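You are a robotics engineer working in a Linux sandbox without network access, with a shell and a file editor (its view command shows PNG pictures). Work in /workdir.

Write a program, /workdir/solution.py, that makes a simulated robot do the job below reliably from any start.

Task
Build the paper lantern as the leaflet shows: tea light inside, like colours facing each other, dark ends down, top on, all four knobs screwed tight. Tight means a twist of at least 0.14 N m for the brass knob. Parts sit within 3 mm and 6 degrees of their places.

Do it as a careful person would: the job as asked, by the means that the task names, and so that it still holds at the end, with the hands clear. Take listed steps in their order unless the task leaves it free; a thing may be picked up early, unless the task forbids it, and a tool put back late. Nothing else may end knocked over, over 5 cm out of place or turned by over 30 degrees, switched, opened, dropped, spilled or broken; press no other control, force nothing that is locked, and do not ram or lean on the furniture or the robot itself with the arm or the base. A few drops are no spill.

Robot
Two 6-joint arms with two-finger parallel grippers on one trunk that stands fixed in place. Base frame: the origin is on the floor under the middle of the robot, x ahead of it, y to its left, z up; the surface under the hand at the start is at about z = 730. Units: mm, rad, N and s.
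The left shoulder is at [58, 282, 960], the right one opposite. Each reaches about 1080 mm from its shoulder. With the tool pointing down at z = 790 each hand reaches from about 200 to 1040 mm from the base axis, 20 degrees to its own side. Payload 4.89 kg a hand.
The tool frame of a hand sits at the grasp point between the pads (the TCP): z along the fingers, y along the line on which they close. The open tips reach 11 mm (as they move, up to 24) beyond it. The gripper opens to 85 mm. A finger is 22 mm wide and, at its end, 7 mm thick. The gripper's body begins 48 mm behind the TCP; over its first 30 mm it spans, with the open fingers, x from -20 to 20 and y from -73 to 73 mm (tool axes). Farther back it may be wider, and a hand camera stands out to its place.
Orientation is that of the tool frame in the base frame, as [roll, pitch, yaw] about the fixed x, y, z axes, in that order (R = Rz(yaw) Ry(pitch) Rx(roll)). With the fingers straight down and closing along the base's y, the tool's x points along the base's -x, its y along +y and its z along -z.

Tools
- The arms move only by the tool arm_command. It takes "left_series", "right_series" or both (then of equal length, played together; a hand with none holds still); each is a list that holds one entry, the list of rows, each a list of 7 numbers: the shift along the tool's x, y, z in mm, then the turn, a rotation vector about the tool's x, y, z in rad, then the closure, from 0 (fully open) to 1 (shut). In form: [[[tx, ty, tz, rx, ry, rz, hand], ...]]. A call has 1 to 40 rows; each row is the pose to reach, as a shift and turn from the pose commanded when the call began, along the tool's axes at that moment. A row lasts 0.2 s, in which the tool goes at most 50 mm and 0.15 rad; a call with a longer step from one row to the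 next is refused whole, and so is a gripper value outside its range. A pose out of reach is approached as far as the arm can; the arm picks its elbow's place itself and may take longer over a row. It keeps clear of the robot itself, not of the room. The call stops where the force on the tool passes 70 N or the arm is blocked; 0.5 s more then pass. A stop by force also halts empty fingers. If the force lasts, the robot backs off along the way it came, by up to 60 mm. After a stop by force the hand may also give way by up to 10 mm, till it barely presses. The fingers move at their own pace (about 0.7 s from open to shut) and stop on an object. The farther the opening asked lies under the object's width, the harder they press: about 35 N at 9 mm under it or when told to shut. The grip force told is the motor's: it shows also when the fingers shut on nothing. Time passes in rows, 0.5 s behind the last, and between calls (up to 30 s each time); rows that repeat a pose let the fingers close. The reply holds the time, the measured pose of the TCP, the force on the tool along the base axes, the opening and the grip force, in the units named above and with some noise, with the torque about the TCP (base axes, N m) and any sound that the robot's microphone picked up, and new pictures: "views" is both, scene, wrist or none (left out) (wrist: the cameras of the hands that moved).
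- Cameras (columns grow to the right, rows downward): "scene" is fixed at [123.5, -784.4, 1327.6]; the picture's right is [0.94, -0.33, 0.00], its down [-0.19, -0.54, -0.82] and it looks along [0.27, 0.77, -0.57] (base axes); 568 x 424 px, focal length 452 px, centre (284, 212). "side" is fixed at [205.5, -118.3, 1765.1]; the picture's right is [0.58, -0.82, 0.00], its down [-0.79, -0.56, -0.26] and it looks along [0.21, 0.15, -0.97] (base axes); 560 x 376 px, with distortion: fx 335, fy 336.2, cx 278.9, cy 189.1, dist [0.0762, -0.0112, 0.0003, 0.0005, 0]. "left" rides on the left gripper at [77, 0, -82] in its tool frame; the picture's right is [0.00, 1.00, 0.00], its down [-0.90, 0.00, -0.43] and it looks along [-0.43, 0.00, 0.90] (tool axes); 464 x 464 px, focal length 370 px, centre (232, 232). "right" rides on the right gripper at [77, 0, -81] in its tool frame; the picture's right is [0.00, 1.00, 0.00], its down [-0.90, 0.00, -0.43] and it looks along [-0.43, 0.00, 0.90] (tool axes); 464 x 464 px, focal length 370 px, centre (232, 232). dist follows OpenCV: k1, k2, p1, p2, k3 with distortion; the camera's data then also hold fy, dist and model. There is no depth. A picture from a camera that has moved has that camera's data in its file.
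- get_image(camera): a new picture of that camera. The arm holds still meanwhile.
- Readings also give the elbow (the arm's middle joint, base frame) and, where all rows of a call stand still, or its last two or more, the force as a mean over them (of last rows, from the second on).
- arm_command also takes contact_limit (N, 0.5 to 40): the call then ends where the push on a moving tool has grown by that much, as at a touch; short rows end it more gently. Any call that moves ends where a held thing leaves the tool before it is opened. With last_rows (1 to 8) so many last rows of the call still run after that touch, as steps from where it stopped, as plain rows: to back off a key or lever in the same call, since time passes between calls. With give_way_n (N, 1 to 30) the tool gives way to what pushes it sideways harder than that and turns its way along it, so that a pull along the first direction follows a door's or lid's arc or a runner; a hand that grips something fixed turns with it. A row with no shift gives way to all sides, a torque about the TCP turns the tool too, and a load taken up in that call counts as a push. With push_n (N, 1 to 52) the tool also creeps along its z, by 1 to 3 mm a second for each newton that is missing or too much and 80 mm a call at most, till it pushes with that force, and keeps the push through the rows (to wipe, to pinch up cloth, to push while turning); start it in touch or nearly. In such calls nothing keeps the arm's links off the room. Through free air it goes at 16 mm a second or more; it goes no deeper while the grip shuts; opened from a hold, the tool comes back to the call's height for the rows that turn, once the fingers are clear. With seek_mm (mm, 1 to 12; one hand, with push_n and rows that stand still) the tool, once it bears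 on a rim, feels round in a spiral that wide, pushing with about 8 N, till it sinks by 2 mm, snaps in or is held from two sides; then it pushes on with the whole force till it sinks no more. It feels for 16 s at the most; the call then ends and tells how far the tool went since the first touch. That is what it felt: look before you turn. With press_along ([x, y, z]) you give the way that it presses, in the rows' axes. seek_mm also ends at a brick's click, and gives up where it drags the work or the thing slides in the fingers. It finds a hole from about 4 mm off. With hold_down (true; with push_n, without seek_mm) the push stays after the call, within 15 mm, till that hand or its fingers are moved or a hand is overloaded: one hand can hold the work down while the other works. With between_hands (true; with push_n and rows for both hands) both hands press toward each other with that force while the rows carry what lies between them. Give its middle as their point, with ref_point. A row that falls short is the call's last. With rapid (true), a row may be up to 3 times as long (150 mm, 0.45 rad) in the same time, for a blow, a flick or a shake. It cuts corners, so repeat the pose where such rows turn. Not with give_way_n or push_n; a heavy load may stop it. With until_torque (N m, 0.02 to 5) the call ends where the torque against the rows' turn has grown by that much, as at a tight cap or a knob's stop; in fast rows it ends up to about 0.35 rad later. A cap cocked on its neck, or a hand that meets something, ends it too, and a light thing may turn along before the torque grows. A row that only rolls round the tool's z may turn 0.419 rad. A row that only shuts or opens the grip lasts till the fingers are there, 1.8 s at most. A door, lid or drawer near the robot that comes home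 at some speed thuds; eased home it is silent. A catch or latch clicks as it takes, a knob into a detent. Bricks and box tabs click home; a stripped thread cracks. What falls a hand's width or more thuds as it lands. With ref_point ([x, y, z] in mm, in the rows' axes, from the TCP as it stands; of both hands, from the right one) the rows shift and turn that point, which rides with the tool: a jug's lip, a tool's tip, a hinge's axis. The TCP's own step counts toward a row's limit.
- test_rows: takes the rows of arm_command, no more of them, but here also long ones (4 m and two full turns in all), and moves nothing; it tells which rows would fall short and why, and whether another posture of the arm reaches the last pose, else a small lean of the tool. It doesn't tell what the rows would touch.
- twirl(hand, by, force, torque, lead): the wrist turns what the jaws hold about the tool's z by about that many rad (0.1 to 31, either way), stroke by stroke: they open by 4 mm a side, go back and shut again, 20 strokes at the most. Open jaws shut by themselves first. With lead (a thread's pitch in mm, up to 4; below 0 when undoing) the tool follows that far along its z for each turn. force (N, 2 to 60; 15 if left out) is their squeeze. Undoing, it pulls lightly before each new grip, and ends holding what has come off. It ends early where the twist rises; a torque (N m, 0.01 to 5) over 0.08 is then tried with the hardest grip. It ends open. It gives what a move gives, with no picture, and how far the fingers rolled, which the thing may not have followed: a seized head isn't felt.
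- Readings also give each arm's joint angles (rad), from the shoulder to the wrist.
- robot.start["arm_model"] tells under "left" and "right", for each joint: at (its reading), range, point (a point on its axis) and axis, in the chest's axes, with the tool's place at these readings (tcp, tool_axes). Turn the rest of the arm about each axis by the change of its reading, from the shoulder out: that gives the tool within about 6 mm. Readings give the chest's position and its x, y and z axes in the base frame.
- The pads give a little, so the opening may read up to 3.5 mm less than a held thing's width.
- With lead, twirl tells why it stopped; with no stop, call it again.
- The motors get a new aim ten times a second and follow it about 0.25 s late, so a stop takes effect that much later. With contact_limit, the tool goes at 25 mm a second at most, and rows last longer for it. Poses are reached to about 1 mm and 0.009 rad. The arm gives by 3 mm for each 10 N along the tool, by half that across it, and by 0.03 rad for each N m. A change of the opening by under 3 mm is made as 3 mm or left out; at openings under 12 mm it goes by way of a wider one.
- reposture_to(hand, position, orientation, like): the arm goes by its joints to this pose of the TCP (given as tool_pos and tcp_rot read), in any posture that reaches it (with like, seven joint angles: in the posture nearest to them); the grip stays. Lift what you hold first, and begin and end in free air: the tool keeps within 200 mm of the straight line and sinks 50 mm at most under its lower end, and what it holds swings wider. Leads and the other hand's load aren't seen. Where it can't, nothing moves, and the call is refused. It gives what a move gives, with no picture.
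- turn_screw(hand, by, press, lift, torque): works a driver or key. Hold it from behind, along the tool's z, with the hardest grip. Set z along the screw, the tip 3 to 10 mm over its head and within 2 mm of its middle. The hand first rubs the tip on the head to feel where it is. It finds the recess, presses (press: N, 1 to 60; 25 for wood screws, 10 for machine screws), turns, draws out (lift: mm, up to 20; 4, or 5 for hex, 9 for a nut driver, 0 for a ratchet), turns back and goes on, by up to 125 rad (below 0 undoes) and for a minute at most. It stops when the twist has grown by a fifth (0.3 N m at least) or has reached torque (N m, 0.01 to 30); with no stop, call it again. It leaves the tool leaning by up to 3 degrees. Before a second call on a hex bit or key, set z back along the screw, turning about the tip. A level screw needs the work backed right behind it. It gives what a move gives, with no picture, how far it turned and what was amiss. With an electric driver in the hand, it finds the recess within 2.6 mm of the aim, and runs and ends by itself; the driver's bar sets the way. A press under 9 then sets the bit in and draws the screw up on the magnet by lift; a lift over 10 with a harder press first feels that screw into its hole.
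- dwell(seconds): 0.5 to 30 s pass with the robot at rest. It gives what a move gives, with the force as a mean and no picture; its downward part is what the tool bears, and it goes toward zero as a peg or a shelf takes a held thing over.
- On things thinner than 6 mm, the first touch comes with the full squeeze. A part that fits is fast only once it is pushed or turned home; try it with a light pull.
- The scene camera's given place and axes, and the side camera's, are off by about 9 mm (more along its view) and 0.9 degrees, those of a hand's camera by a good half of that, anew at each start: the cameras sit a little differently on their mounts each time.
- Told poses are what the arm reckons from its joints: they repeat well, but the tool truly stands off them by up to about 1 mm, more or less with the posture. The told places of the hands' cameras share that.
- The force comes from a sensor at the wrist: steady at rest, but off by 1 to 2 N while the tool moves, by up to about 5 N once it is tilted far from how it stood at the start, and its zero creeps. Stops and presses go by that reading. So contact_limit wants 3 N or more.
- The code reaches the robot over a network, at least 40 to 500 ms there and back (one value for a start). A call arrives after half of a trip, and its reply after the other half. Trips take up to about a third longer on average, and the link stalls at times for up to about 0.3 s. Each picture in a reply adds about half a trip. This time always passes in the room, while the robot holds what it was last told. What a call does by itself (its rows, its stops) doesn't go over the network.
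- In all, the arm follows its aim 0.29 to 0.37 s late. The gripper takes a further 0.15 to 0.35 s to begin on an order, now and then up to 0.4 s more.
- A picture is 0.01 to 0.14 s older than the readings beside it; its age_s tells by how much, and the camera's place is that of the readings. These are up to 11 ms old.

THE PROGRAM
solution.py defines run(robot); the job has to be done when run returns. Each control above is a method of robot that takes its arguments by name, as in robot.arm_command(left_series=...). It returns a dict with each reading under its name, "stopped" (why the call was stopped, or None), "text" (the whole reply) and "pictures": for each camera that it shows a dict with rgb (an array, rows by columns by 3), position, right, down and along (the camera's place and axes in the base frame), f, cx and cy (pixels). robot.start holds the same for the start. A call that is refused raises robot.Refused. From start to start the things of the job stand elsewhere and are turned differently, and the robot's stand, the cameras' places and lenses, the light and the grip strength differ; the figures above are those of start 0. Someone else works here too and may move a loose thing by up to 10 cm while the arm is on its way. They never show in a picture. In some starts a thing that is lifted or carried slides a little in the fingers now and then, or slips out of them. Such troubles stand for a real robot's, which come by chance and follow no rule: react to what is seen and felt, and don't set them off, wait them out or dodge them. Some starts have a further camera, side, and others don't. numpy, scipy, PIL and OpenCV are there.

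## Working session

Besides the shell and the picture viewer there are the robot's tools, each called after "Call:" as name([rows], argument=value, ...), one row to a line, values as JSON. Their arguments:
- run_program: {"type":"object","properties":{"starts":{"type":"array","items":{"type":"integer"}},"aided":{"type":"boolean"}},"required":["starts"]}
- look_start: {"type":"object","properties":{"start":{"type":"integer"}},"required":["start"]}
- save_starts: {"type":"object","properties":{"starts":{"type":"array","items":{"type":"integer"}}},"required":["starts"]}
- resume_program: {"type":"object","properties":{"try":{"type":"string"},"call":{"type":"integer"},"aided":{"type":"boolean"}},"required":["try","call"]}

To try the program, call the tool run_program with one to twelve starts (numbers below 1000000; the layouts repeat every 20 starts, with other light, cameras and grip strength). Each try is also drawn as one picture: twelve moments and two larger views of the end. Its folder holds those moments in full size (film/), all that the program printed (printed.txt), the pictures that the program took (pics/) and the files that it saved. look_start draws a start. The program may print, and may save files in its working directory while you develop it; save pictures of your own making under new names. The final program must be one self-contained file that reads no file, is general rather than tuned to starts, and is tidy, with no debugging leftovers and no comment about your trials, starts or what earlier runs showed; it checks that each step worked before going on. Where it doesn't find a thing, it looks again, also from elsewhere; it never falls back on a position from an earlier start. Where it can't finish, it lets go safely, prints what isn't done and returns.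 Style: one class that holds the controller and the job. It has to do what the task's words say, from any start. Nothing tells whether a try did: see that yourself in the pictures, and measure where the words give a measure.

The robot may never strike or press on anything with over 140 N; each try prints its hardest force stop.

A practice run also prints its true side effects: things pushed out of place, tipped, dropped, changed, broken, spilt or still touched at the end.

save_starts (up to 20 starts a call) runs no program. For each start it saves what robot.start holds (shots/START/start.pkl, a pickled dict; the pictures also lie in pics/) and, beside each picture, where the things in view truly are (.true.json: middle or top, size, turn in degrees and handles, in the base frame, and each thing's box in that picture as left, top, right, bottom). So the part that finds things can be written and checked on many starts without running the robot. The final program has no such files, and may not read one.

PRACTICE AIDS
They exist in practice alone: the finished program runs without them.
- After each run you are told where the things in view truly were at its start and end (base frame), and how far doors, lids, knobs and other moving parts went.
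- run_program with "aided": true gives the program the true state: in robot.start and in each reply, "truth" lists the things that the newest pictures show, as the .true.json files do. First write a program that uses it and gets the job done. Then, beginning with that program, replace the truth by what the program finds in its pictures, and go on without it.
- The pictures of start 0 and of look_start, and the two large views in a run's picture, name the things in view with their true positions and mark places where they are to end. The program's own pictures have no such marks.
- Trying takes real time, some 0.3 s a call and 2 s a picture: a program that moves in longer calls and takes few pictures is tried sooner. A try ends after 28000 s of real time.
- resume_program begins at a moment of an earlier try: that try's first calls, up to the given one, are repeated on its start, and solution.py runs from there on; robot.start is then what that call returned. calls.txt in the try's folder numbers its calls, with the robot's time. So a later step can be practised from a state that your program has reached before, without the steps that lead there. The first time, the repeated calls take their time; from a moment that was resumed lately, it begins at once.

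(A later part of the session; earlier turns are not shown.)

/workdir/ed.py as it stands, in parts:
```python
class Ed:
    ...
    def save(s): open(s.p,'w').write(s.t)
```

Call:
run_program(starts=[157,158,159,160,161,162,163,164,165,166,167,171])

```text
start 157: the program ran to its end; ended at 1528 s after 484 calls; force stops 0; side effects: none; picture: runs/056_start157/film.png
truly, at the start (base frame, mm): lantern base middle [419.0, 143.0, 802.0], turned -98.0 degrees; battery tea light middle [437.0, -130.0, 756.0], turned -90.0 degrees; grooved post middle [502.0, -55.0, 793.0], turned -90.0 degrees; grooved post middle [502.0, -105.0, 793.0], turned -90.0 degrees; grooved post middle [502.0, -155.0, 793.0], turned -90.0 degrees; grooved post middle [502.0, -205.0, 793.0], turned -90.0 degrees; orange paper panel middle [371.0, 323.0, 790.0], turned -85.0 degrees; pink paper panel middle [416.0, 327.0, 790.0], turned -85.0 degrees; orange paper panel middle [461.0, 331.0, 790.0], turned -85.0 degrees; pink paper panel middle [506.0, 335.0, 790.0], turned -85.0 degrees; lantern top middle [589.0, 161.0, 753.0], turned -92.0 degrees; brass knob middle [375.0, -55.0, 749.0], turned -90.0 degrees; brass knob middle [297.0, -227.0, 741.0], turned -57.0 degrees; brass knob middle [579.0, -193.0, 741.0], turned -68.0 degrees; brass knob middle [351.0, -269.0, 741.0], turned 25.0 degrees; panel holder middle [438.0, 329.0, 748.0], turned -85.0 degrees
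truly, at the end (base frame, mm): lantern base middle [419.0, 143.0, 802.0], turned -99.0 degrees; battery tea light middle [418.0, 143.0, 765.0], turned -98.0 degrees; grooved post middle [476.0, 185.0, 802.0], turned -9.0 degrees; grooved post middle [461.0, 86.0, 802.0], turned -8.0 degrees; grooved post middle [377.0, 200.0, 802.0], turned -8.0 degrees; grooved post middle [362.0, 101.0, 802.0], turned -98.0 degrees; orange paper panel middle [468.0, 136.0, 804.0], turned -98.0 degrees; pink paper panel middle [427.0, 194.0, 804.0], turned -9.0 degrees; orange paper panel middle [370.0, 151.0, 804.0], turned -99.0 degrees; pink paper panel middle [412.0, 94.0, 804.0], turned -9.0 degrees; lantern top middle [419.0, 143.0, 880.0], turned 81.0 degrees; brass knob middle [476.0, 185.0, 876.0], turned -125.0 degrees; brass knob middle [377.0, 200.0, 876.0], turned -104.0 degrees; brass knob middle [461.0, 86.0, 876.0], turned -108.0 degrees; brass knob middle [362.0, 101.0, 876.0], turned -78.0 degrees; panel holder middle [440.0, 329.0, 748.0], turned -85.0 degrees
The lantern is built.

start 158: the program ran to its end; ended at 1749 s after 490 calls; force stops 0; side effects: none; picture: runs/056_start158/film.png
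truly, at the start (base frame, mm): lantern base middle [423.0, -9.0, 802.0], turned -91.0 degrees; battery tea light middle [437.0, -280.0, 756.0], turned -90.0 degrees; grooved post middle [502.0, -205.0, 793.0], turned -90.0 degrees; grooved post middle [502.0, -255.0, 793.0], turned -90.0 degrees; grooved post middle [502.0, -305.0, 793.0], turned -90.0 degrees; grooved post middle [502.0, -355.0, 793.0], turned -90.0 degrees; orange paper panel middle [368.0, 213.0, 790.0], turned -88.0 degrees; pink paper panel middle [413.0, 215.0, 790.0], turned -88.0 degrees; orange paper panel middle [458.0, 216.0, 790.0], turned -88.0 degrees; pink paper panel middle [503.0, 218.0, 790.0], turned -88.0 degrees; lantern top middle [616.0, 9.0, 753.0], turned -86.0 degrees; brass knob middle [375.0, -205.0, 749.0], turned -90.0 degrees; brass knob middle [603.0, -307.0, 741.0], turned 47.0 degrees; brass knob middle [295.0, -264.0, 741.0], turned 145.0 degrees; brass knob middle [575.0, -452.0, 741.0], turned 104.0 degrees; post holder middle [440.0, -280.0, 749.0], turned -90.0 degrees
truly, at the end (base frame, mm): lantern base middle [421.0, -9.0, 802.0], turned -92.0 degrees; battery tea light middle [421.0, -9.0, 765.0], turned -92.0 degrees; grooved post middle [473.0, 39.0, 802.0], turned 0.0 degrees; grooved post middle [470.0, -61.0, 802.0], turned -3.0 degrees; grooved post middle [372.0, 42.0, 802.0], turned 177.0 degrees; grooved post middle [370.0, -57.0, 802.0], turned -92.0 degrees; orange paper panel middle [371.0, -8.0, 804.0], turned -91.0 degrees; pink paper panel middle [423.0, 41.0, 804.0], turned -2.0 degrees; orange paper panel middle [472.0, -11.0, 804.0], turned -92.0 degrees; pink paper panel middle [420.0, -59.0, 804.0], turned -2.0 degrees; lantern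 top middle [421.0, -9.0, 880.0], turned -92.0 degrees; brass knob middle [473.0, 39.0, 876.0], turned -118.0 degrees; brass knob middle [373.0, 42.0, 876.0], turned 20.0 degrees; brass knob middle [470.0, -61.0, 876.0], turned 111.0 degrees; brass knob middle [370.0, -58.0, 876.0], turned 74.0 degrees; orange t-shirt middle [651.0, 553.0, 766.0], its own corners (two of the hem, then the upper outer ends) [[655.0, 474.0, 735.0], [647.0, 546.0, 735.0], [749.0, 602.0, 735.0], [574.0, 498.0, 735.0]], the middle of its top edge [674.0, 637.0, 739.0], 21% lying open
The lantern is built.

start 159: the program ran to its end; ended at 1721 s after 503 calls; force stops 0; side effects: none; picture: runs/056_start159/film.png
truly, at the start (base frame, mm): lantern base middle [474.0, 63.0, 802.0], turned -70.0 degrees; battery tea light middle [487.0, -180.0, 756.0], turned -90.0 degrees; grooved post middle [552.0, -105.0, 793.0], turned -90.0 degrees; grooved post middle [552.0, -155.0, 793.0], turned -90.0 degrees; grooved post middle [552.0, -205.0, 793.0], turned -90.0 degrees; grooved post middle [552.0, -255.0, 793.0], turned -90.0 degrees; orange paper panel middle [421.0, 295.0, 790.0], turned -96.0 degrees; pink paper panel middle [466.0, 290.0, 790.0], turned -96.0 degrees; orange paper panel middle [510.0, 285.0, 790.0], turned -96.0 degrees; pink paper panel middle [555.0, 280.0, 790.0], turned -96.0 degrees; lantern top middle [661.0, 102.0, 753.0], turned -90.0 degrees; brass knob middle [425.0, -105.0, 749.0], turned -90.0 degrees; brass knob middle [628.0, -320.0, 741.0], turned 93.0 degrees; brass knob middle [347.0, -210.0, 741.0], turned 107.0 degrees; brass knob middle [494.0, -353.0, 741.0], turned -142.0 degrees; panel holder middle [488.0, 287.0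, 748.0], turned -96.0 degrees
truly, at the end (base frame, mm): lantern base middle [473.0, 64.0, 802.0], turned -70.0 degrees; battery tea light middle [473.0, 63.0, 765.0], turned -70.0 degrees; grooved post middle [503.0, 129.0, 802.0], turned -159.0 degrees; grooved post middle [538.0, 35.0, 802.0], turned 22.0 degrees; grooved post middle [409.0, 93.0, 802.0], turned 21.0 degrees; grooved post middle [444.0, 0.0, 802.0], turned -70.0 degrees; orange paper panel middle [426.0, 47.0, 804.0], turned 111.0 degrees; pink paper panel middle [456.0, 111.0, 804.0], turned -160.0 degrees; orange paper panel middle [520.0, 82.0, 804.0], turned 110.0 degrees; pink paper panel middle [492.0, 17.0, 804.0], turned -160.0 degrees; lantern top middle [474.0, 64.0, 880.0], turned -70.0 degrees; brass knob middle [503.0, 128.0, 876.0], turned -101.0 degrees; brass knob middle [409.0, 93.0, 876.0], turned 83.0 degrees; brass knob middle [538.0, 35.0, 876.0], turned 96.0 degrees; brass knob middle [444.0, 0.0, 876.0], turned -158.0 degrees; panel holder middle [490.0, 287.0, 748.0], turned -97.0 degrees
the knob is no longer where it was; trying again
The lantern is built.

start 160: the program ran to its end; ended at 1720 s after 709 calls; force stops 0; side effects: none; picture: runs/056_start160/film.png
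truly, at the start (base frame, mm): lantern base middle [368.0, -22.0, 802.0], turned -113.0 degrees; battery tea light middle [396.0, -275.0, 756.0], turned -93.0 degrees; grooved post middle [465.0, -203.0, 793.0], turned -93.0 degrees; grooved post middle [462.0, -253.0, 793.0], turned -93.0 degrees; grooved post middle [460.0, -303.0, 793.0], turned -93.0 degrees; grooved post middle [457.0, -353.0, 793.0], turned -93.0 degrees; orange paper panel middle [316.0, 176.0, 790.0], turned -87.0 degrees; pink paper panel middle [361.0, 178.0, 790.0], turned -87.0 degrees; orange paper panel middle [406.0, 180.0, 790.0], turned -87.0 degrees; pink paper panel middle [451.0, 182.0, 790.0], turned -87.0 degrees; lantern top middle [546.0, 3.0, 753.0], turned -92.0 degrees; brass knob middle [338.0, -197.0, 749.0], turned -93.0 degrees; brass knob middle [545.0, -250.0, 741.0], turned 116.0 degrees; brass knob middle [239.0, -392.0, 741.0], turned -152.0 degrees; brass knob middle [225.0, -326.0, 741.0], turned 133.0 degrees; lantern leaflet middle [782.0, -24.0, 863.0], turned -83.0 degrees
truly, at the end (base frame, mm): lantern base middle [368.0, -21.0, 802.0], turned -113.0 degrees; battery tea light middle [367.0, -22.0, 765.0], turned -116.0 degrees; grooved post middle [433.0, 5.0, 802.0], turned 157.0 degrees; grooved post middle [395.0, -87.0, 802.0], turned 157.0 degrees; grooved post middle [341.0, 44.0, 802.0], turned 158.0 degrees; grooved post middle [303.0, -48.0, 802.0], turned -113.0 degrees; orange paper panel middle [414.0, -41.0, 804.0], turned 67.0 degrees; pink paper panel middle [387.0, 24.0, 804.0], turned -23.0 degrees; orange paper panel middle [323.0, -3.0, 804.0], turned 67.0 degrees; pink paper panel middle [349.0, -68.0, 804.0], turned -23.0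 degrees; lantern top middle [368.0, -22.0, 880.0], turned -113.0 degrees; brass knob middle [433.0, 5.0, 876.0], turned -151.0 degrees; brass knob middle [395.0, -87.0, 876.0], turned 61.0 degrees; brass knob middle [302.0, -48.0, 876.0], turned 151.0 degrees; brass knob middle [341.0, 44.0, 876.0], turned 76.0 degrees; orange t-shirt middle [601.0, 553.0, 766.0], its own corners (two of the hem, then the upper outer ends) [[605.0, 474.0, 735.0], [597.0, 546.0, 735.0], [699.0, 602.0, 735.0], [524.0, 498.0, 735.0]], the middle of its top edge [624.0, 637.0, 739.0], 21% lying open
The lantern is built.

start 161: the program ran to its end; ended at 1709 s after 487 calls; force stops 0; side effects: none; picture: runs/056_start161/film.png
truly, at the start (base frame, mm): lantern base middle [435.0, -3.0, 802.0], turned -92.0 degrees; battery tea light middle [431.0, -233.0, 756.0], turned -89.0 degrees; grooved post middle [495.0, -157.0, 793.0], turned -89.0 degrees; grooved post middle [496.0, -207.0, 793.0], turned -89.0 degrees; grooved post middle [497.0, -257.0, 793.0], turned -89.0 degrees; grooved post middle [497.0, -307.0, 793.0], turned -89.0 degrees; orange paper panel middle [379.0, 227.0, 790.0], turned -91.0 degrees; pink paper panel middle [424.0, 226.0, 790.0], turned -91.0 degrees; orange paper panel middle [469.0, 225.0, 790.0], turned -91.0 degrees; pink paper panel middle [514.0, 224.0, 790.0], turned -91.0 degrees; lantern top middle [602.0, 61.0, 753.0], turned -90.0 degrees; brass knob middle [368.0, -159.0, 749.0], turned -89.0 degrees; brass knob middle [389.0, -396.0, 741.0], turned -53.0 degrees; brass knob middle [298.0, -231.0, 741.0], turned 128.0 degrees; brass knob middle [491.0, -396.0, 741.0], turned 92.0 degrees; post holder middle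 [434.0, -233.0, 749.0], turned -89.0 degrees
truly, at the end (base frame, mm): lantern base middle [434.0, -3.0, 802.0], turned -93.0 degrees; battery tea light middle [434.0, -3.0, 765.0], turned -91.0 degrees; grooved post middle [487.0, 44.0, 802.0], turned -2.0 degrees; grooved post middle [482.0, -56.0, 802.0], turned 0.0 degrees; grooved post middle [387.0, 49.0, 802.0], turned -2.0 degrees; grooved post middle [383.0, -52.0, 802.0], turned -93.0 degrees; orange paper panel middle [386.0, -1.0, 804.0], turned 87.0 degrees; pink paper panel middle [437.0, 46.0, 804.0], turned 177.0 degrees; orange paper panel middle [484.0, -6.0, 804.0], turned 87.0 degrees; pink paper panel middle [433.0, -54.0, 804.0], turned 178.0 degrees; lantern top middle [434.0, -4.0, 880.0], turned -93.0 degrees; brass knob middle [487.0, 44.0, 876.0], turned -123.0 degrees; brass knob middle [387.0, 49.0, 876.0], turned -89.0 degrees; brass knob middle [482.0, -56.0, 876.0], turned 88.0 degrees; brass knob middle [382.0, -51.0, 876.0], turned 55.0 degrees; orange t-shirt middle [650.0, 603.0, 766.0], its own corners (two of the hem, then the upper outer ends) [[655.0, 524.0, 735.0], [647.0, 596.0, 735.0], [749.0, 653.0, 735.0], [574.0, 548.0, 735.0]], the middle of its top edge [673.0, 687.0, 739.0], 21% lying open
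The lantern is built.

start 162: the program ran to its end; ended at 1730 s after 538 calls; force stops 0; side effects: none; picture: runs/056_start162/film.png
truly, at the start (base frame, mm): lantern base middle [428.0, -4.0, 802.0], turned -105.0 degrees; battery tea light middle [437.0, -230.0, 756.0], turned -90.0 degrees; grooved post middle [502.0, -155.0, 793.0], turned -90.0 degrees; grooved post middle [502.0, -205.0, 793.0], turned -90.0 degrees; grooved post middle [502.0, -255.0, 793.0], turned -90.0 degrees; grooved post middle [502.0, -305.0, 793.0], turned -90.0 degrees; orange paper panel middle [376.0, 270.0, 790.0], turned -98.0 degrees; pink paper panel middle [420.0, 264.0, 790.0], turned -98.0 degrees; orange paper panel middle [465.0, 257.0, 790.0], turned -98.0 degrees; pink paper panel middle [509.0, 251.0, 790.0], turned -98.0 degrees; lantern top middle [617.0, 79.0, 753.0], turned -96.0 degrees; brass knob middle [375.0, -155.0, 749.0], turned -90.0 degrees; brass knob middle [304.0, -273.0, 741.0], turned 97.0 degrees; brass knob middle [576.0, -240.0, 741.0], turned 60.0 degrees; brass knob middle [357.0, -383.0, 741.0], turned -13.0 degrees; panel holder middle [443.0, 261.0, 748.0], turned -98.0 degrees
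truly, at the end (base frame, mm): lantern base middle [427.0, -5.0, 802.0], turned -105.0 degrees; battery tea light middle [427.0, -4.0, 765.0], turned -104.0 degrees; grooved post middle [489.0, 31.0, 802.0], turned -16.0 degrees; grooved post middle [463.0, -66.0, 802.0], turned -15.0 degrees; grooved post middle [392.0, 57.0, 802.0], turned -104.0 degrees; grooved post middle [367.0, -40.0, 802.0], turned -105.0 degrees; orange paper panel middle [380.0, 8.0, 804.0], turned 75.0 degrees; pink paper panel middle [416.0, -53.0, 804.0], turned 165.0 degrees; orange paper panel middle [475.0, -17.0, 804.0], turned 75.0 degrees; pink paper panel middle [441.0, 44.0, 804.0], turned 165.0 degrees; lantern top middle [428.0, -5.0, 880.0], turned 75.0 degrees; brass knob middle [488.0, 31.0, 876.0], turned -131.0 degrees; brass knob middle [392.0, 56.0, 876.0], turned 54.0 degrees; brass knob middle [463.0, -66.0, 876.0], turned 17.0 degrees; brass knob middle [366.0, -40.0, 876.0], turned -60.0 degrees; panel holder middle [443.0, 261.0, 748.0], turned -98.0 degrees
the post slipped out of the fingers; trying again
The lantern is built.

start 163: the program ran to its end; ended at 1604 s after 494 calls; force stops 0; side effects: none; picture: runs/056_start163/film.png
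truly, at the start (base frame, mm): lantern base middle [469.0, -65.0, 802.0], turned -101.0 degrees; battery tea light middle [487.0, -330.0, 756.0], turned -90.0 degrees; grooved post middle [552.0, -255.0, 793.0], turned -90.0 degrees; grooved post middle [552.0, -305.0, 793.0], turned -90.0 degrees; grooved post middle [552.0, -355.0, 793.0], turned -90.0 degrees; grooved post middle [552.0, -405.0, 793.0], turned -90.0 degrees; orange paper panel middle [420.0, 165.0, 790.0], turned -106.0 degrees; pink paper panel middle [463.0, 152.0, 790.0], turned -106.0 degrees; orange paper panel middle [507.0, 140.0, 790.0], turned -106.0 degrees; pink paper panel middle [550.0, 128.0, 790.0], turned -106.0 degrees; lantern top middle [665.0, -29.0, 753.0], turned -88.0 degrees; brass knob middle [425.0, -255.0, 749.0], turned -90.0 degrees; brass knob middle [638.0, -359.0, 741.0], turned 2.0 degrees; brass knob middle [352.0, -454.0, 741.0], turned -54.0 degrees; brass knob middle [419.0, -513.0, 741.0], turned 166.0 degrees; post holder middle [490.0, -330.0, 749.0], turned -90.0 degrees
truly, at the end (base frame, mm): lantern base middle [469.0, -64.0, 802.0], turned -101.0 degrees; battery tea light middle [469.0, -64.0, 765.0], turned -101.0 degrees; grooved post middle [528.0, -25.0, 802.0], turned -11.0 degrees; grooved post middle [508.0, -123.0, 802.0], turned -11.0 degrees; grooved post middle [430.0, -5.0, 802.0], turned 169.0 degrees; grooved post middle [411.0, -103.0, 802.0], turned -101.0 degrees; orange paper panel middle [420.0, -54.0, 804.0], turned 79.0 degrees; pink paper panel middle [460.0, -113.0, 804.0], turned 168.0 degrees; orange paper panel middle [518.0, -74.0, 804.0], turned 78.0 degrees; pink paper panel middle [480.0, -16.0, 804.0], turned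 168.0 degrees; lantern top middle [469.0, -64.0, 880.0], turned -101.0 degrees; brass knob middle [528.0, -25.0, 876.0], turned -129.0 degrees; brass knob middle [509.0, -123.0, 876.0], turned -40.0 degrees; brass knob middle [430.0, -5.0, 876.0], turned -97.0 degrees; brass knob middle [411.0, -103.0, 876.0], turned 120.0 degrees; post holder middle [490.0, -330.0, 749.0], turned -90.0 degrees
the post is stuck on its way down; trying again
The lantern is built.

start 164: the program ran to its end; ended at 1747 s after 607 calls; force stops 0; side effects: none; picture: runs/056_start164/film.png
truly, at the start (base frame, mm): lantern base middle [463.0, 75.0, 802.0], turned -75.0 degrees; battery tea light middle [487.0, -175.0, 756.0], turned -96.0 degrees; grooved post middle [559.0, -108.0, 793.0], turned -96.0 degrees; grooved post middle [554.0, -158.0, 793.0], turned -96.0 degrees; grooved post middle [549.0, -207.0, 793.0], turned -96.0 degrees; grooved post middle [543.0, -257.0, 793.0], turned -96.0 degrees; orange paper panel middle [427.0, 310.0, 790.0], turned -87.0 degrees; pink paper panel middle [472.0, 312.0, 790.0], turned -87.0 degrees; orange paper panel middle [517.0, 314.0, 790.0], turned -87.0 degrees; pink paper panel middle [562.0, 315.0, 790.0], turned -87.0 degrees; lantern top middle [646.0, 103.0, 753.0], turned -83.0 degrees; brass knob middle [433.0, -94.0, 749.0], turned -96.0 degrees; brass knob middle [642.0, -298.0, 741.0], turned 81.0 degrees; brass knob middle [649.0, -176.0, 741.0], turned 7.0 degrees; brass knob middle [636.0, -208.0, 740.0], turned 104.0 degrees; post holder middle [490.0, -176.0, 749.0], turned -96.0 degrees
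truly, at the end (base frame, mm): lantern base middle [462.0, 74.0, 802.0], turned -75.0 degrees; battery tea light middle [462.0, 74.0, 765.0], turned -82.0 degrees; grooved post middle [498.0, 135.0, 802.0], turned -165.0 degrees; grooved post middle [523.0, 38.0, 802.0], turned -165.0 degrees; grooved post middle [401.0, 110.0, 802.0], turned -166.0 degrees; grooved post middle [426.0, 14.0, 802.0], turned -75.0 degrees; orange paper panel middle [511.0, 87.0, 804.0], turned -76.0 degrees; pink paper panel middle [450.0, 122.0, 804.0], turned 15.0 degrees; orange paper panel middle [414.0, 61.0, 804.0], turned -75.0 degrees; pink paper panel middle [475.0, 26.0, 804.0], turned 15.0 degrees; lantern top middle [462.0, 75.0, 880.0], turned -76.0 degrees; brass knob middle [498.0, 135.0, 876.0], turned -133.0 degrees; brass knob middle [426.0, 13.0, 876.0], turned 59.0 degrees; brass knob middle [523.0, 38.0, 876.0], turned -55.0 degrees; brass knob middle [401.0, 110.0, 876.0], turned -37.0 degrees; panel holder middle [494.0, 313.0, 748.0], turned -87.0 degrees
the post slipped out of the fingers; trying again
the knob slipped out of the fingers; trying again
The lantern is built.

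start 165: the program ran to its end; ended at 1730 s after 540 calls; force stops 0; side effects: none; picture: runs/056_start165/film.png
truly, at the start (base frame, mm): lantern base middle [519.0, -44.0, 802.0], turned -66.0 degrees; battery tea light middle [537.0, -280.0, 756.0], turned -90.0 degrees; grooved post middle [602.0, -205.0, 793.0], turned -90.0 degrees; grooved post middle [602.0, -255.0, 793.0], turned -90.0 degrees; grooved post middle [602.0, -305.0, 793.0], turned -90.0 degrees; grooved post middle [602.0, -355.0, 793.0], turned -90.0 degrees; orange paper panel middle [465.0, 178.0, 790.0], turned -89.0 degrees; pink paper panel middle [510.0, 179.0, 790.0], turned -89.0 degrees; orange paper panel middle [555.0, 180.0, 790.0], turned -89.0 degrees; pink paper panel middle [600.0, 181.0, 790.0], turned -89.0 degrees; lantern top middle [700.0, 1.0, 753.0], turned -90.0 degrees; brass knob middle [475.0, -205.0, 749.0], turned -90.0 degrees; brass knob middle [677.0, -316.0, 741.0], turned 102.0 degrees; brass knob middle [435.0, -430.0, 741.0], turned 84.0 degrees; brass knob middle [387.0, -383.0, 740.0], turned -79.0 degrees; post holder middle [540.0, -280.0, 749.0], turned -90.0 degrees
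truly, at the end (base frame, mm): lantern base middle [518.0, -44.0, 802.0], turned -67.0 degrees; battery tea light middle [517.0, -44.0, 765.0], turned -66.0 degrees; grooved post middle [544.0, 22.0, 802.0], turned 24.0 degrees; grooved post middle [584.0, -70.0, 802.0], turned -157.0 degrees; grooved post middle [452.0, -18.0, 802.0], turned -158.0 degrees; grooved post middle [491.0, -110.0, 802.0], turned -67.0 degrees; orange paper panel middle [471.0, -64.0, 804.0], turned -67.0 degrees; pink paper panel middle [499.0, 2.0, 804.0], turned 23.0 degrees; orange paper panel middle [564.0, -24.0, 804.0], turned -66.0 degrees; pink paper panel middle [537.0, -91.0, 804.0], turned 24.0 degrees; lantern top middle [518.0, -43.0, 880.0], turned 113.0 degrees; brass knob middle [544.0, 22.0, 876.0], turned -94.0 degrees; brass knob middle [583.0, -70.0, 876.0], turned 98.0 degrees; brass knob middle [491.0, -110.0, 876.0], turned 80.0 degrees; brass knob middle [452.0, -18.0, 876.0], turned -133.0 degrees; post holder middle [540.0, -280.0, 749.0], turned -90.0 degrees
The lantern is built.

start 166: the program ran to its end; ended at 1755 s after 626 calls; force stops 0; side effects: none; picture: runs/056_start166/film.png
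truly, at the start (base frame, mm): lantern base middle [383.0, -64.0, 802.0], turned -96.0 degrees; battery tea light middle [387.0, -330.0, 756.0], turned -90.0 degrees; grooved post middle [452.0, -255.0, 793.0], turned -90.0 degrees; grooved post middle [452.0, -305.0, 793.0], turned -90.0 degrees; grooved post middle [452.0, -355.0, 793.0], turned -90.0 degrees; grooved post middle [452.0, -405.0, 793.0], turned -90.0 degrees; orange paper panel middle [335.0, 167.0, 790.0], turned -114.0 degrees; pink paper panel middle [376.0, 149.0, 790.0], turned -114.0 degrees; orange paper panel middle [417.0, 131.0, 790.0], turned -114.0 degrees; pink paper panel middle [459.0, 112.0, 790.0], turned -114.0 degrees; lantern top middle [562.0, -44.0, 753.0], turned -91.0 degrees; brass knob middle [325.0, -255.0, 749.0], turned -90.0 degrees; brass knob middle [594.0, -307.0, 741.0], turned 156.0 degrees; brass knob middle [424.0, -487.0, 741.0], turned -42.0 degrees; brass knob middle [250.0, -387.0, 741.0], turned -27.0 degrees; panel holder middle [397.0, 140.0, 748.0], turned -114.0 degrees
truly, at the end (base frame, mm): lantern base middle [383.0, -65.0, 802.0], turned -95.0 degrees; battery tea light middle [383.0, -65.0, 765.0], turned -95.0 degrees; grooved post middle [438.0, -21.0, 802.0], turned 175.0 degrees; grooved post middle [429.0, -120.0, 802.0], turned 175.0 degrees; grooved post middle [339.0, -10.0, 802.0], turned 174.0 degrees; grooved post middle [329.0, -111.0, 802.0], turned -95.0 degrees; orange paper panel middle [333.0, -60.0, 804.0], turned 85.0 degrees; pink paper panel middle [379.0, -116.0, 804.0], turned 175.0 degrees; orange paper panel middle [433.0, -70.0, 804.0], turned 84.0 degrees; pink paper panel middle [389.0, -16.0, 804.0], turned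 174.0 degrees; lantern top middle [384.0, -66.0, 880.0], turned 84.0 degrees; brass knob middle [438.0, -20.0, 876.0], turned -121.0 degrees; brass knob middle [428.0, -120.0, 876.0], turned 121.0 degrees; brass knob middle [329.0, -110.0, 876.0], turned -79.0 degrees; brass knob middle [338.0, -11.0, 876.0], turned 74.0 degrees; orange t-shirt middle [600.0, 503.0, 766.0], its own corners (two of the hem, then the upper outer ends) [[605.0, 424.0, 735.0], [597.0, 496.0, 735.0], [699.0, 553.0, 735.0], [524.0, 448.0, 735.0]], the middle of its top edge [623.0, 587.0, 739.0], 21% lying open
The lantern is built.

start 167: the program ran to its end; ended at 1572 s after 475 calls; force stops 0; side effects: none; picture: runs/056_start167/film.png
truly, at the start (base frame, mm): lantern base middle [519.0, 1.0, 802.0], turned -60.0 degrees; battery tea light middle [537.0, -230.0, 756.0], turned -90.0 degrees; grooved post middle [602.0, -155.0, 793.0], turned -90.0 degrees; grooved post middle [602.0, -205.0, 793.0], turned -90.0 degrees; grooved post middle [602.0, -255.0, 793.0], turned -90.0 degrees; grooved post middle [602.0, -305.0, 793.0], turned -90.0 degrees; orange paper panel middle [467.0, 216.0, 790.0], turned -72.0 degrees; pink paper panel middle [510.0, 230.0, 790.0], turned -72.0 degrees; orange paper panel middle [553.0, 244.0, 790.0], turned -72.0 degrees; pink paper panel middle [596.0, 258.0, 790.0], turned -72.0 degrees; lantern top middle [700.0, 50.0, 753.0], turned -90.0 degrees; brass knob middle [475.0, -155.0, 749.0], turned -90.0 degrees; brass knob middle [445.0, -381.0, 741.0], turned -163.0 degrees; brass knob middle [389.0, -253.0, 741.0], turned 96.0 degrees; brass knob middle [770.0, -211.0, 741.0], turned 29.0 degrees; post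 holder middle [540.0, -230.0, 749.0], turned -90.0 degrees
truly, at the end (base frame, mm): lantern base middle [519.0, 1.0, 802.0], turned -59.0 degrees; battery tea light middle [519.0, 2.0, 765.0], turned -149.0 degrees; grooved post middle [536.0, 71.0, 802.0], turned 121.0 degrees; grooved post middle [587.0, -16.0, 802.0], turned -59.0 degrees; grooved post middle [451.0, 19.0, 802.0], turned -59.0 degrees; grooved post middle [502.0, -68.0, 802.0], turned -151.0 degrees; orange paper panel middle [562.0, 28.0, 804.0], turned -59.0 degrees; pink paper panel middle [493.0, 45.0, 804.0], turned 31.0 degrees; orange paper panel middle [476.0, -24.0, 804.0], turned -60.0 degrees; pink paper panel middle [545.0, -42.0, 804.0], turned 31.0 degrees; lantern top middle [519.0, 2.0, 880.0], turned -59.0 degrees; brass knob middle [536.0, 70.0, 876.0], turned 161.0 degrees; brass knob middle [502.0, -67.0, 876.0], turned 102.0 degrees; brass knob middle [587.0, -16.0, 876.0], turned 7.0 degrees; brass knob middle [450.0, 18.0, 876.0], turned -61.0 degrees; panel holder middle [531.0, 237.0, 748.0], turned -72.0 degrees
The lantern is built.

start 171: the program ran to its end; ended at 1646 s after 566 calls; force stops 0; side effects: none; picture: runs/056_start171/film.png
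truly, at the start (base frame, mm): lantern base middle [366.0, 78.0, 802.0], turned -93.0 degrees; battery tea light middle [387.0, -180.0, 756.0], turned -90.0 degrees; grooved post middle [452.0, -105.0, 793.0], turned -90.0 degrees; grooved post middle [452.0, -155.0, 793.0], turned -90.0 degrees; grooved post middle [452.0, -205.0, 793.0], turned -90.0 degrees; grooved post middle [452.0, -255.0, 793.0], turned -90.0 degrees; orange paper panel middle [322.0, 274.0, 790.0], turned -88.0 degrees; pink paper panel middle [367.0, 276.0, 790.0], turned -88.0 degrees; orange paper panel middle [412.0, 278.0, 790.0], turned -88.0 degrees; pink paper panel middle [457.0, 280.0, 790.0], turned -88.0 degrees; lantern top middle [543.0, 106.0, 753.0], turned -84.0 degrees; brass knob middle [325.0, -105.0, 749.0], turned -90.0 degrees; brass knob middle [540.0, -254.0, 741.0], turned -55.0 degrees; brass knob middle [533.0, -182.0, 741.0], turned 153.0 degrees; brass knob middle [265.0, -236.0, 741.0], turned 34.0 degrees; post holder middle [390.0, -180.0, 749.0], turned -90.0 degrees
truly, at the end (base frame, mm): lantern base middle [366.0, 78.0, 802.0], turned -93.0 degrees; battery tea light middle [366.0, 78.0, 765.0], turned -93.0 degrees; grooved post middle [419.0, 125.0, 802.0], turned -3.0 degrees; grooved post middle [413.0, 26.0, 802.0], turned -3.0 degrees; grooved post middle [319.0, 130.0, 802.0], turned -3.0 degrees; grooved post middle [313.0, 31.0, 802.0], turned -93.0 degrees; orange paper panel middle [416.0, 76.0, 804.0], turned -94.0 degrees; pink paper panel middle [370.0, 128.0, 804.0], turned -3.0 degrees; orange paper panel middle [316.0, 81.0, 804.0], turned -94.0 degrees; pink paper panel middle [363.0, 29.0, 804.0], turned -3.0 degrees; lantern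 top middle [366.0, 78.0, 880.0], turned -93.0 degrees; brass knob middle [418.0, 126.0, 876.0], turned -124.0 degrees; brass knob middle [314.0, 31.0, 876.0], turned -93.0 degrees; brass knob middle [413.0, 26.0, 876.0], turned 120.0 degrees; brass knob middle [318.0, 131.0, 876.0], turned -3.0 degrees; panel holder middle [391.0, 277.0, 748.0], turned -88.0 degrees
The lantern is built.
```

```bash
cd /workdir && cmp solution.py final_v6.py && echo same && wc -l solution.py && python lint.py 2>&1 | tail -5; ls runs | tail -14; ls runs/056_start164
```

```text
same
2102 solution.py
OutOfReach unused methods []
LanternBuilder unused methods ['__init__']
unused record fields []
stored never read []
drive UNDEFINED ['step', 'rest']
054_start156
055_start156
056_start157
056_start158
056_start159
056_start160
056_start161
056_start162
056_start163
056_start164
056_start165
056_start166
056_start167
056_start171
calls.txt
film
film.png
pics
printed.txt
solution.py
```

```bash
cd /workdir && for d in runs/056_*; do echo "== $d"; tail -n 8 $d/printed.txt; done
```

```text
== runs/056_start157
The lantern is built.
== runs/056_start158
The lantern is built.
== runs/056_start159
the knob is no longer where it was; trying again
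The lantern is built.
== runs/056_start160
The lantern is built.
== runs/056_start161
The lantern is built.
== runs/056_start162
the post slipped out of the fingers; trying again
The lantern is built.
== runs/056_start163
the post is stuck on its way down; trying again
The lantern is built.
== runs/056_start164
the post slipped out of the fingers; trying again
the knob slipped out of the fingers; trying again
The lantern is built.
== runs/056_start165
The lantern is built.
== runs/056_start166
The lantern is built.
== runs/056_start167
The lantern is built.
== runs/056_start171
The lantern is built.
```

View /workdir/runs/056_start164/film.png

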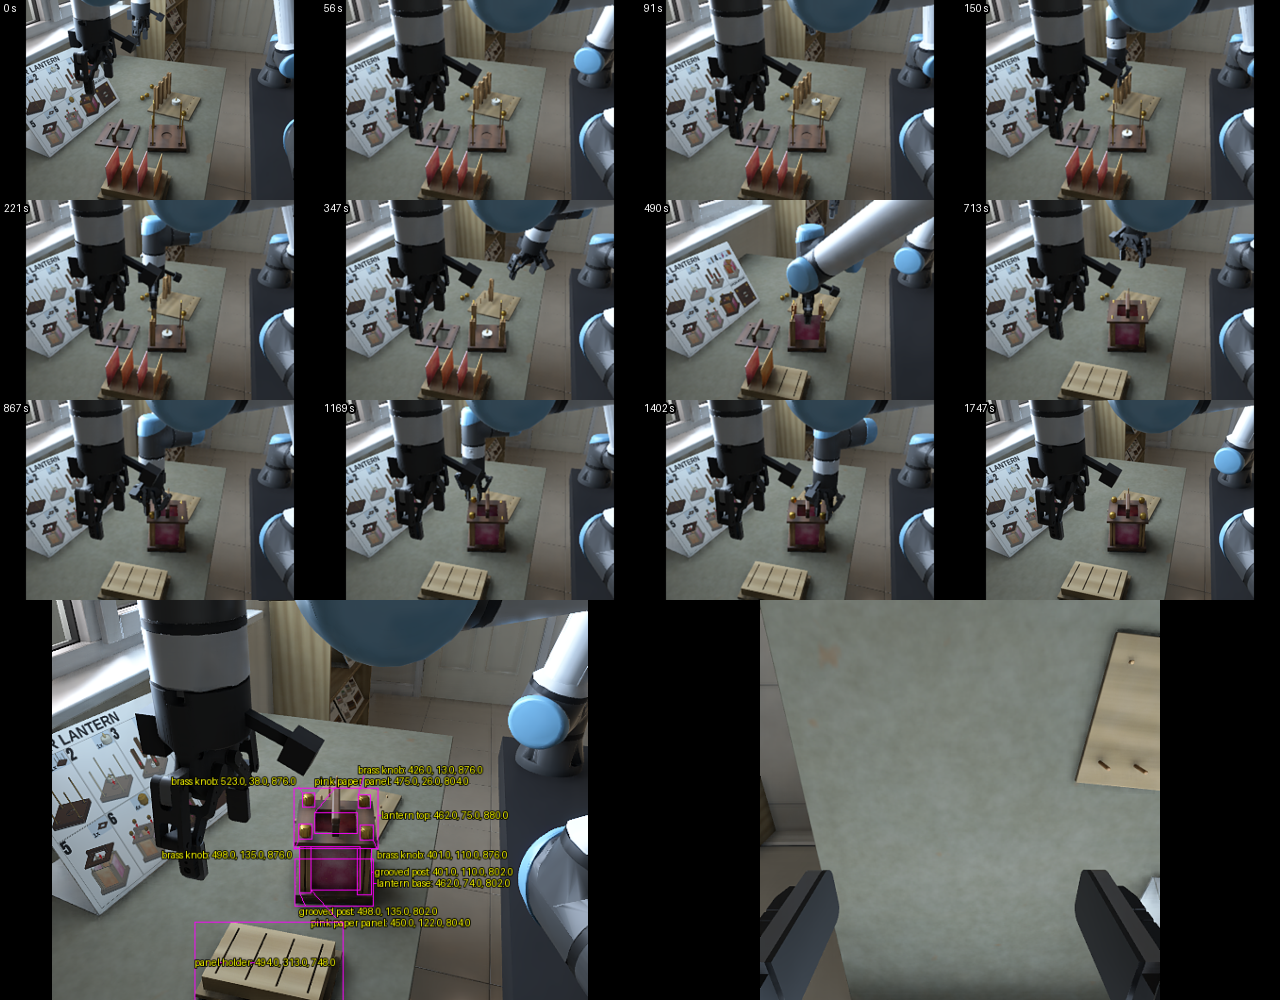

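View /workdir/runs/056_start163/film.png

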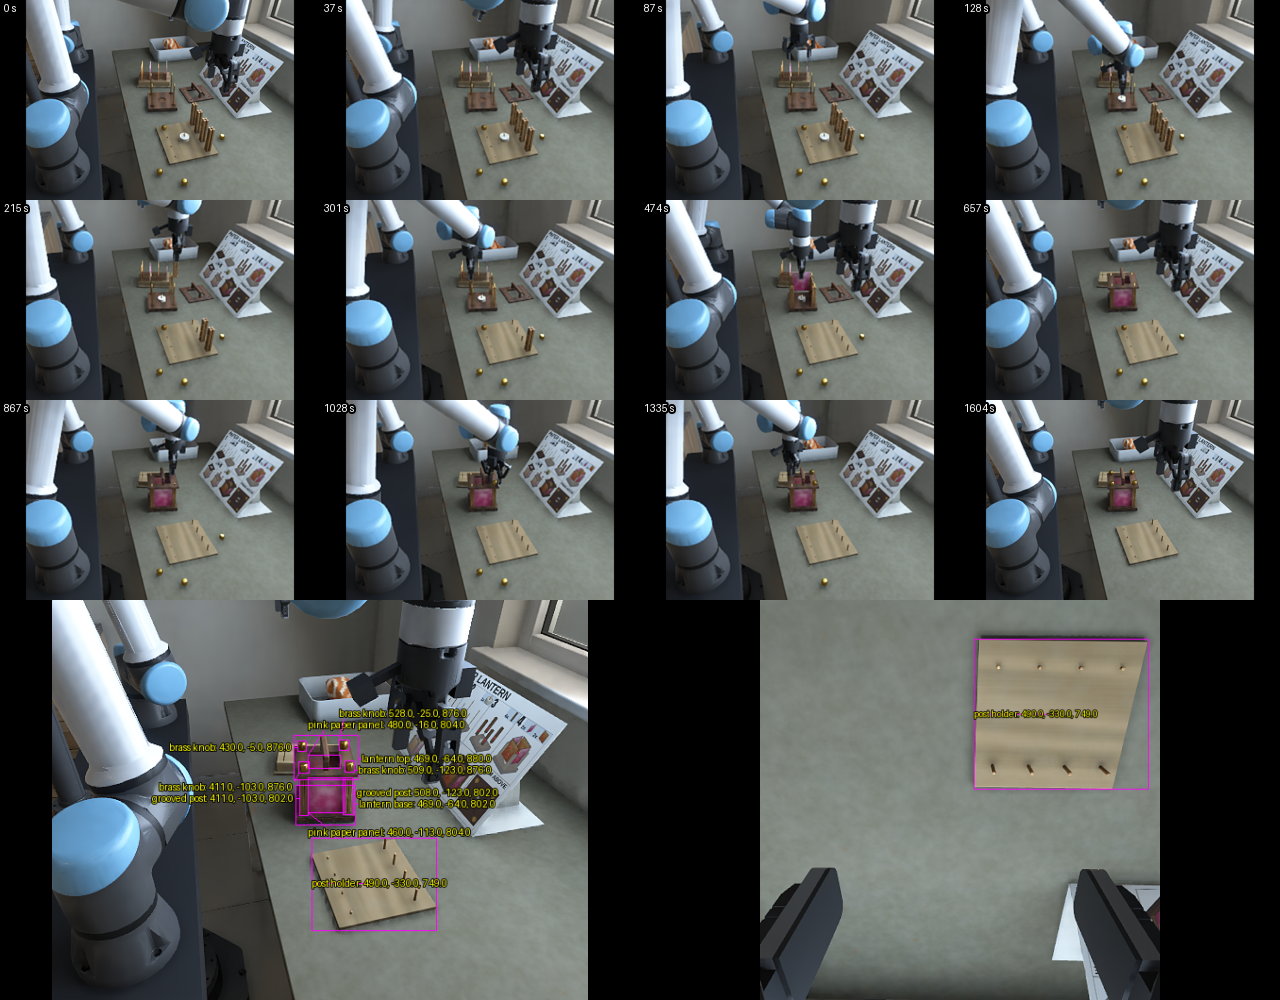

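```bash
cd /workdir && ls runs/056_start164/film; ls runs/056_start164/pics | tail -8; ls runs/056_start164/pics | wc -l; cat q5.py; grep -n "twirl" runs/056_start164/calls.txt | head -20
```

```text
00_0s.png
01_56s.png
02_91s.png
03_150s.png
04_221s.png
05_347s.png
06_490s.png
07_713s.png
08_867s.png
09_1169s.png
10_1402s.png
11_1747s.png
658_right.json
658_right.png
661_right.json
661_right.png
665_left.json
665_left.png
668_left.json
668_left.png
264
from q1 import *
run=sys.argv[1]
C={h:calib(run,h) for h in ('left','right')}
exec("".join(open(f).read() for f in sorted(glob.glob("/workdir/src/[h-z]_*.py"))), G)
B=G['LanternBuilder']; b=B.__new__(B); b.held=None; b.things=[]
b.lantern=C['right'][1]; b.built=[(BASE,shift())]; steps=leaflet()
L=[(n,h,Record(tool=tool_at(f),f=f)) for n,h,f,c in pics(run)]
out=[]; last=None
for (n,h,s),(m,g,t) in zip(L,L[1:]):
    if h==g and s.tool[2,2]<-0.995 and t.tool[2,2]<-0.995 and abs(abs(hand_yaw(s.tool)-hand_yaw(t.tool))-1.3)<0.03 and 920<s.tool[2,3]<970 and abs(s.tool[2,3]-t.tool[2,3])<3 and n>75:
        b.arm=Record(hand=h,table=C[h][1][2,3]); b.lantern=at_height(b.lantern,b.arm.table)
        if not steps: break
        it=iter([recast(shot_of(x.f),C[h][0]) for x in (s,t)]); b.look=lambda *a: next(it)
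        _fit=G['fit']; log=[]
        def f(*a,**k):
            r=_fit(*a,**k)
            if getattr(a[1],'name','')==steps[0].part.name: log.append((r.support,r.frame[2,3]-b.seat_of(steps[0])[2,3]))
            return r
        G['fit']=f; hgt=b.sight_seat(steps[0]); G['fit']=_fit
        out.append(f'{steps[0].part.name[:3]} {log[0][0]:.2f}/{log[0][1]:.1f}'+('' if len(log)==1 else f'[{max(log)[0]:.2f}/{max(log)[1]:.1f}]')+('' if hgt is not None and hgt<=2.5 else f'!{n}'))
        if hgt is not None and hgt<=2.5: st=steps.pop(0); b.built.append((st.part,st.seat))
print(run[-3:],' | '.join(out))
420:420 801.7 s twirl
421:421 866.6 s twirl
422:422 936.0 s twirl
423:423 948.2 s twirl
459:459 1031.2 s twirl
460:460 1093.9 s twirl
461:461 1169.2 s twirl
462:462 1181.7 s twirl
543:543 1340.1 s twirl
544:544 1402.4 s twirl
545:545 1469.5 s twirl
546:546 1481.2 s twirl
582:582 1564.2 s twirl
583:583 1627.1 s twirl
584:584 1694.3 s twirl
585:585 1706.3 s twirl
```

```bash
cd /workdir && head -5 runs/056_start164/calls.txt; grep -n "def screw\|def tighten\|twirl" solution.py | head; ls runs/056_start157/pics | tail -12; python - <<'E'
import glob
from PIL import Image, ImageDraw
ims=[]
for d in sorted(glob.glob('runs/056_*')):
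    im=Image.open(d+'/film.png').convert('RGB').crop((52,600,588,1000))
    f=sorted(glob.glob(d+'/film/*.png'))[-1]
    im=Image.open(f).convert('RGB')
    ImageDraw.Draw(im).text((4,4),d[-3:],fill=(255,255,0))
    ims.append(im)
w,h=ims[0].size
print(w,h)
M=Image.new('RGB',(4*460,3*345))
for i,im in enumerate(ims): M.paste(im.resize((460,345),Image.LANCZOS),((i%4)*460,(i//4)*345))
M.save('end056.png')
E
```

```text
1 3.1 s arm_command
2 3.2 s test_rows
3 6.3 s arm_command
4 6.5 s get_image
5 8.5 s test_rows
1962:    def screw_tight(self):
1968:            self.reply = self.robot.twirl(hand=self.arm.hand, by=turn, lead=THREAD_PITCH, torque=torque)
505_right.json
505_right.png
514_right.json
514_right.png
517_right.json
517_right.png
524_right.json
524_right.png
537_right.json
537_right.png
540_right.json
540_right.png
640 400
```

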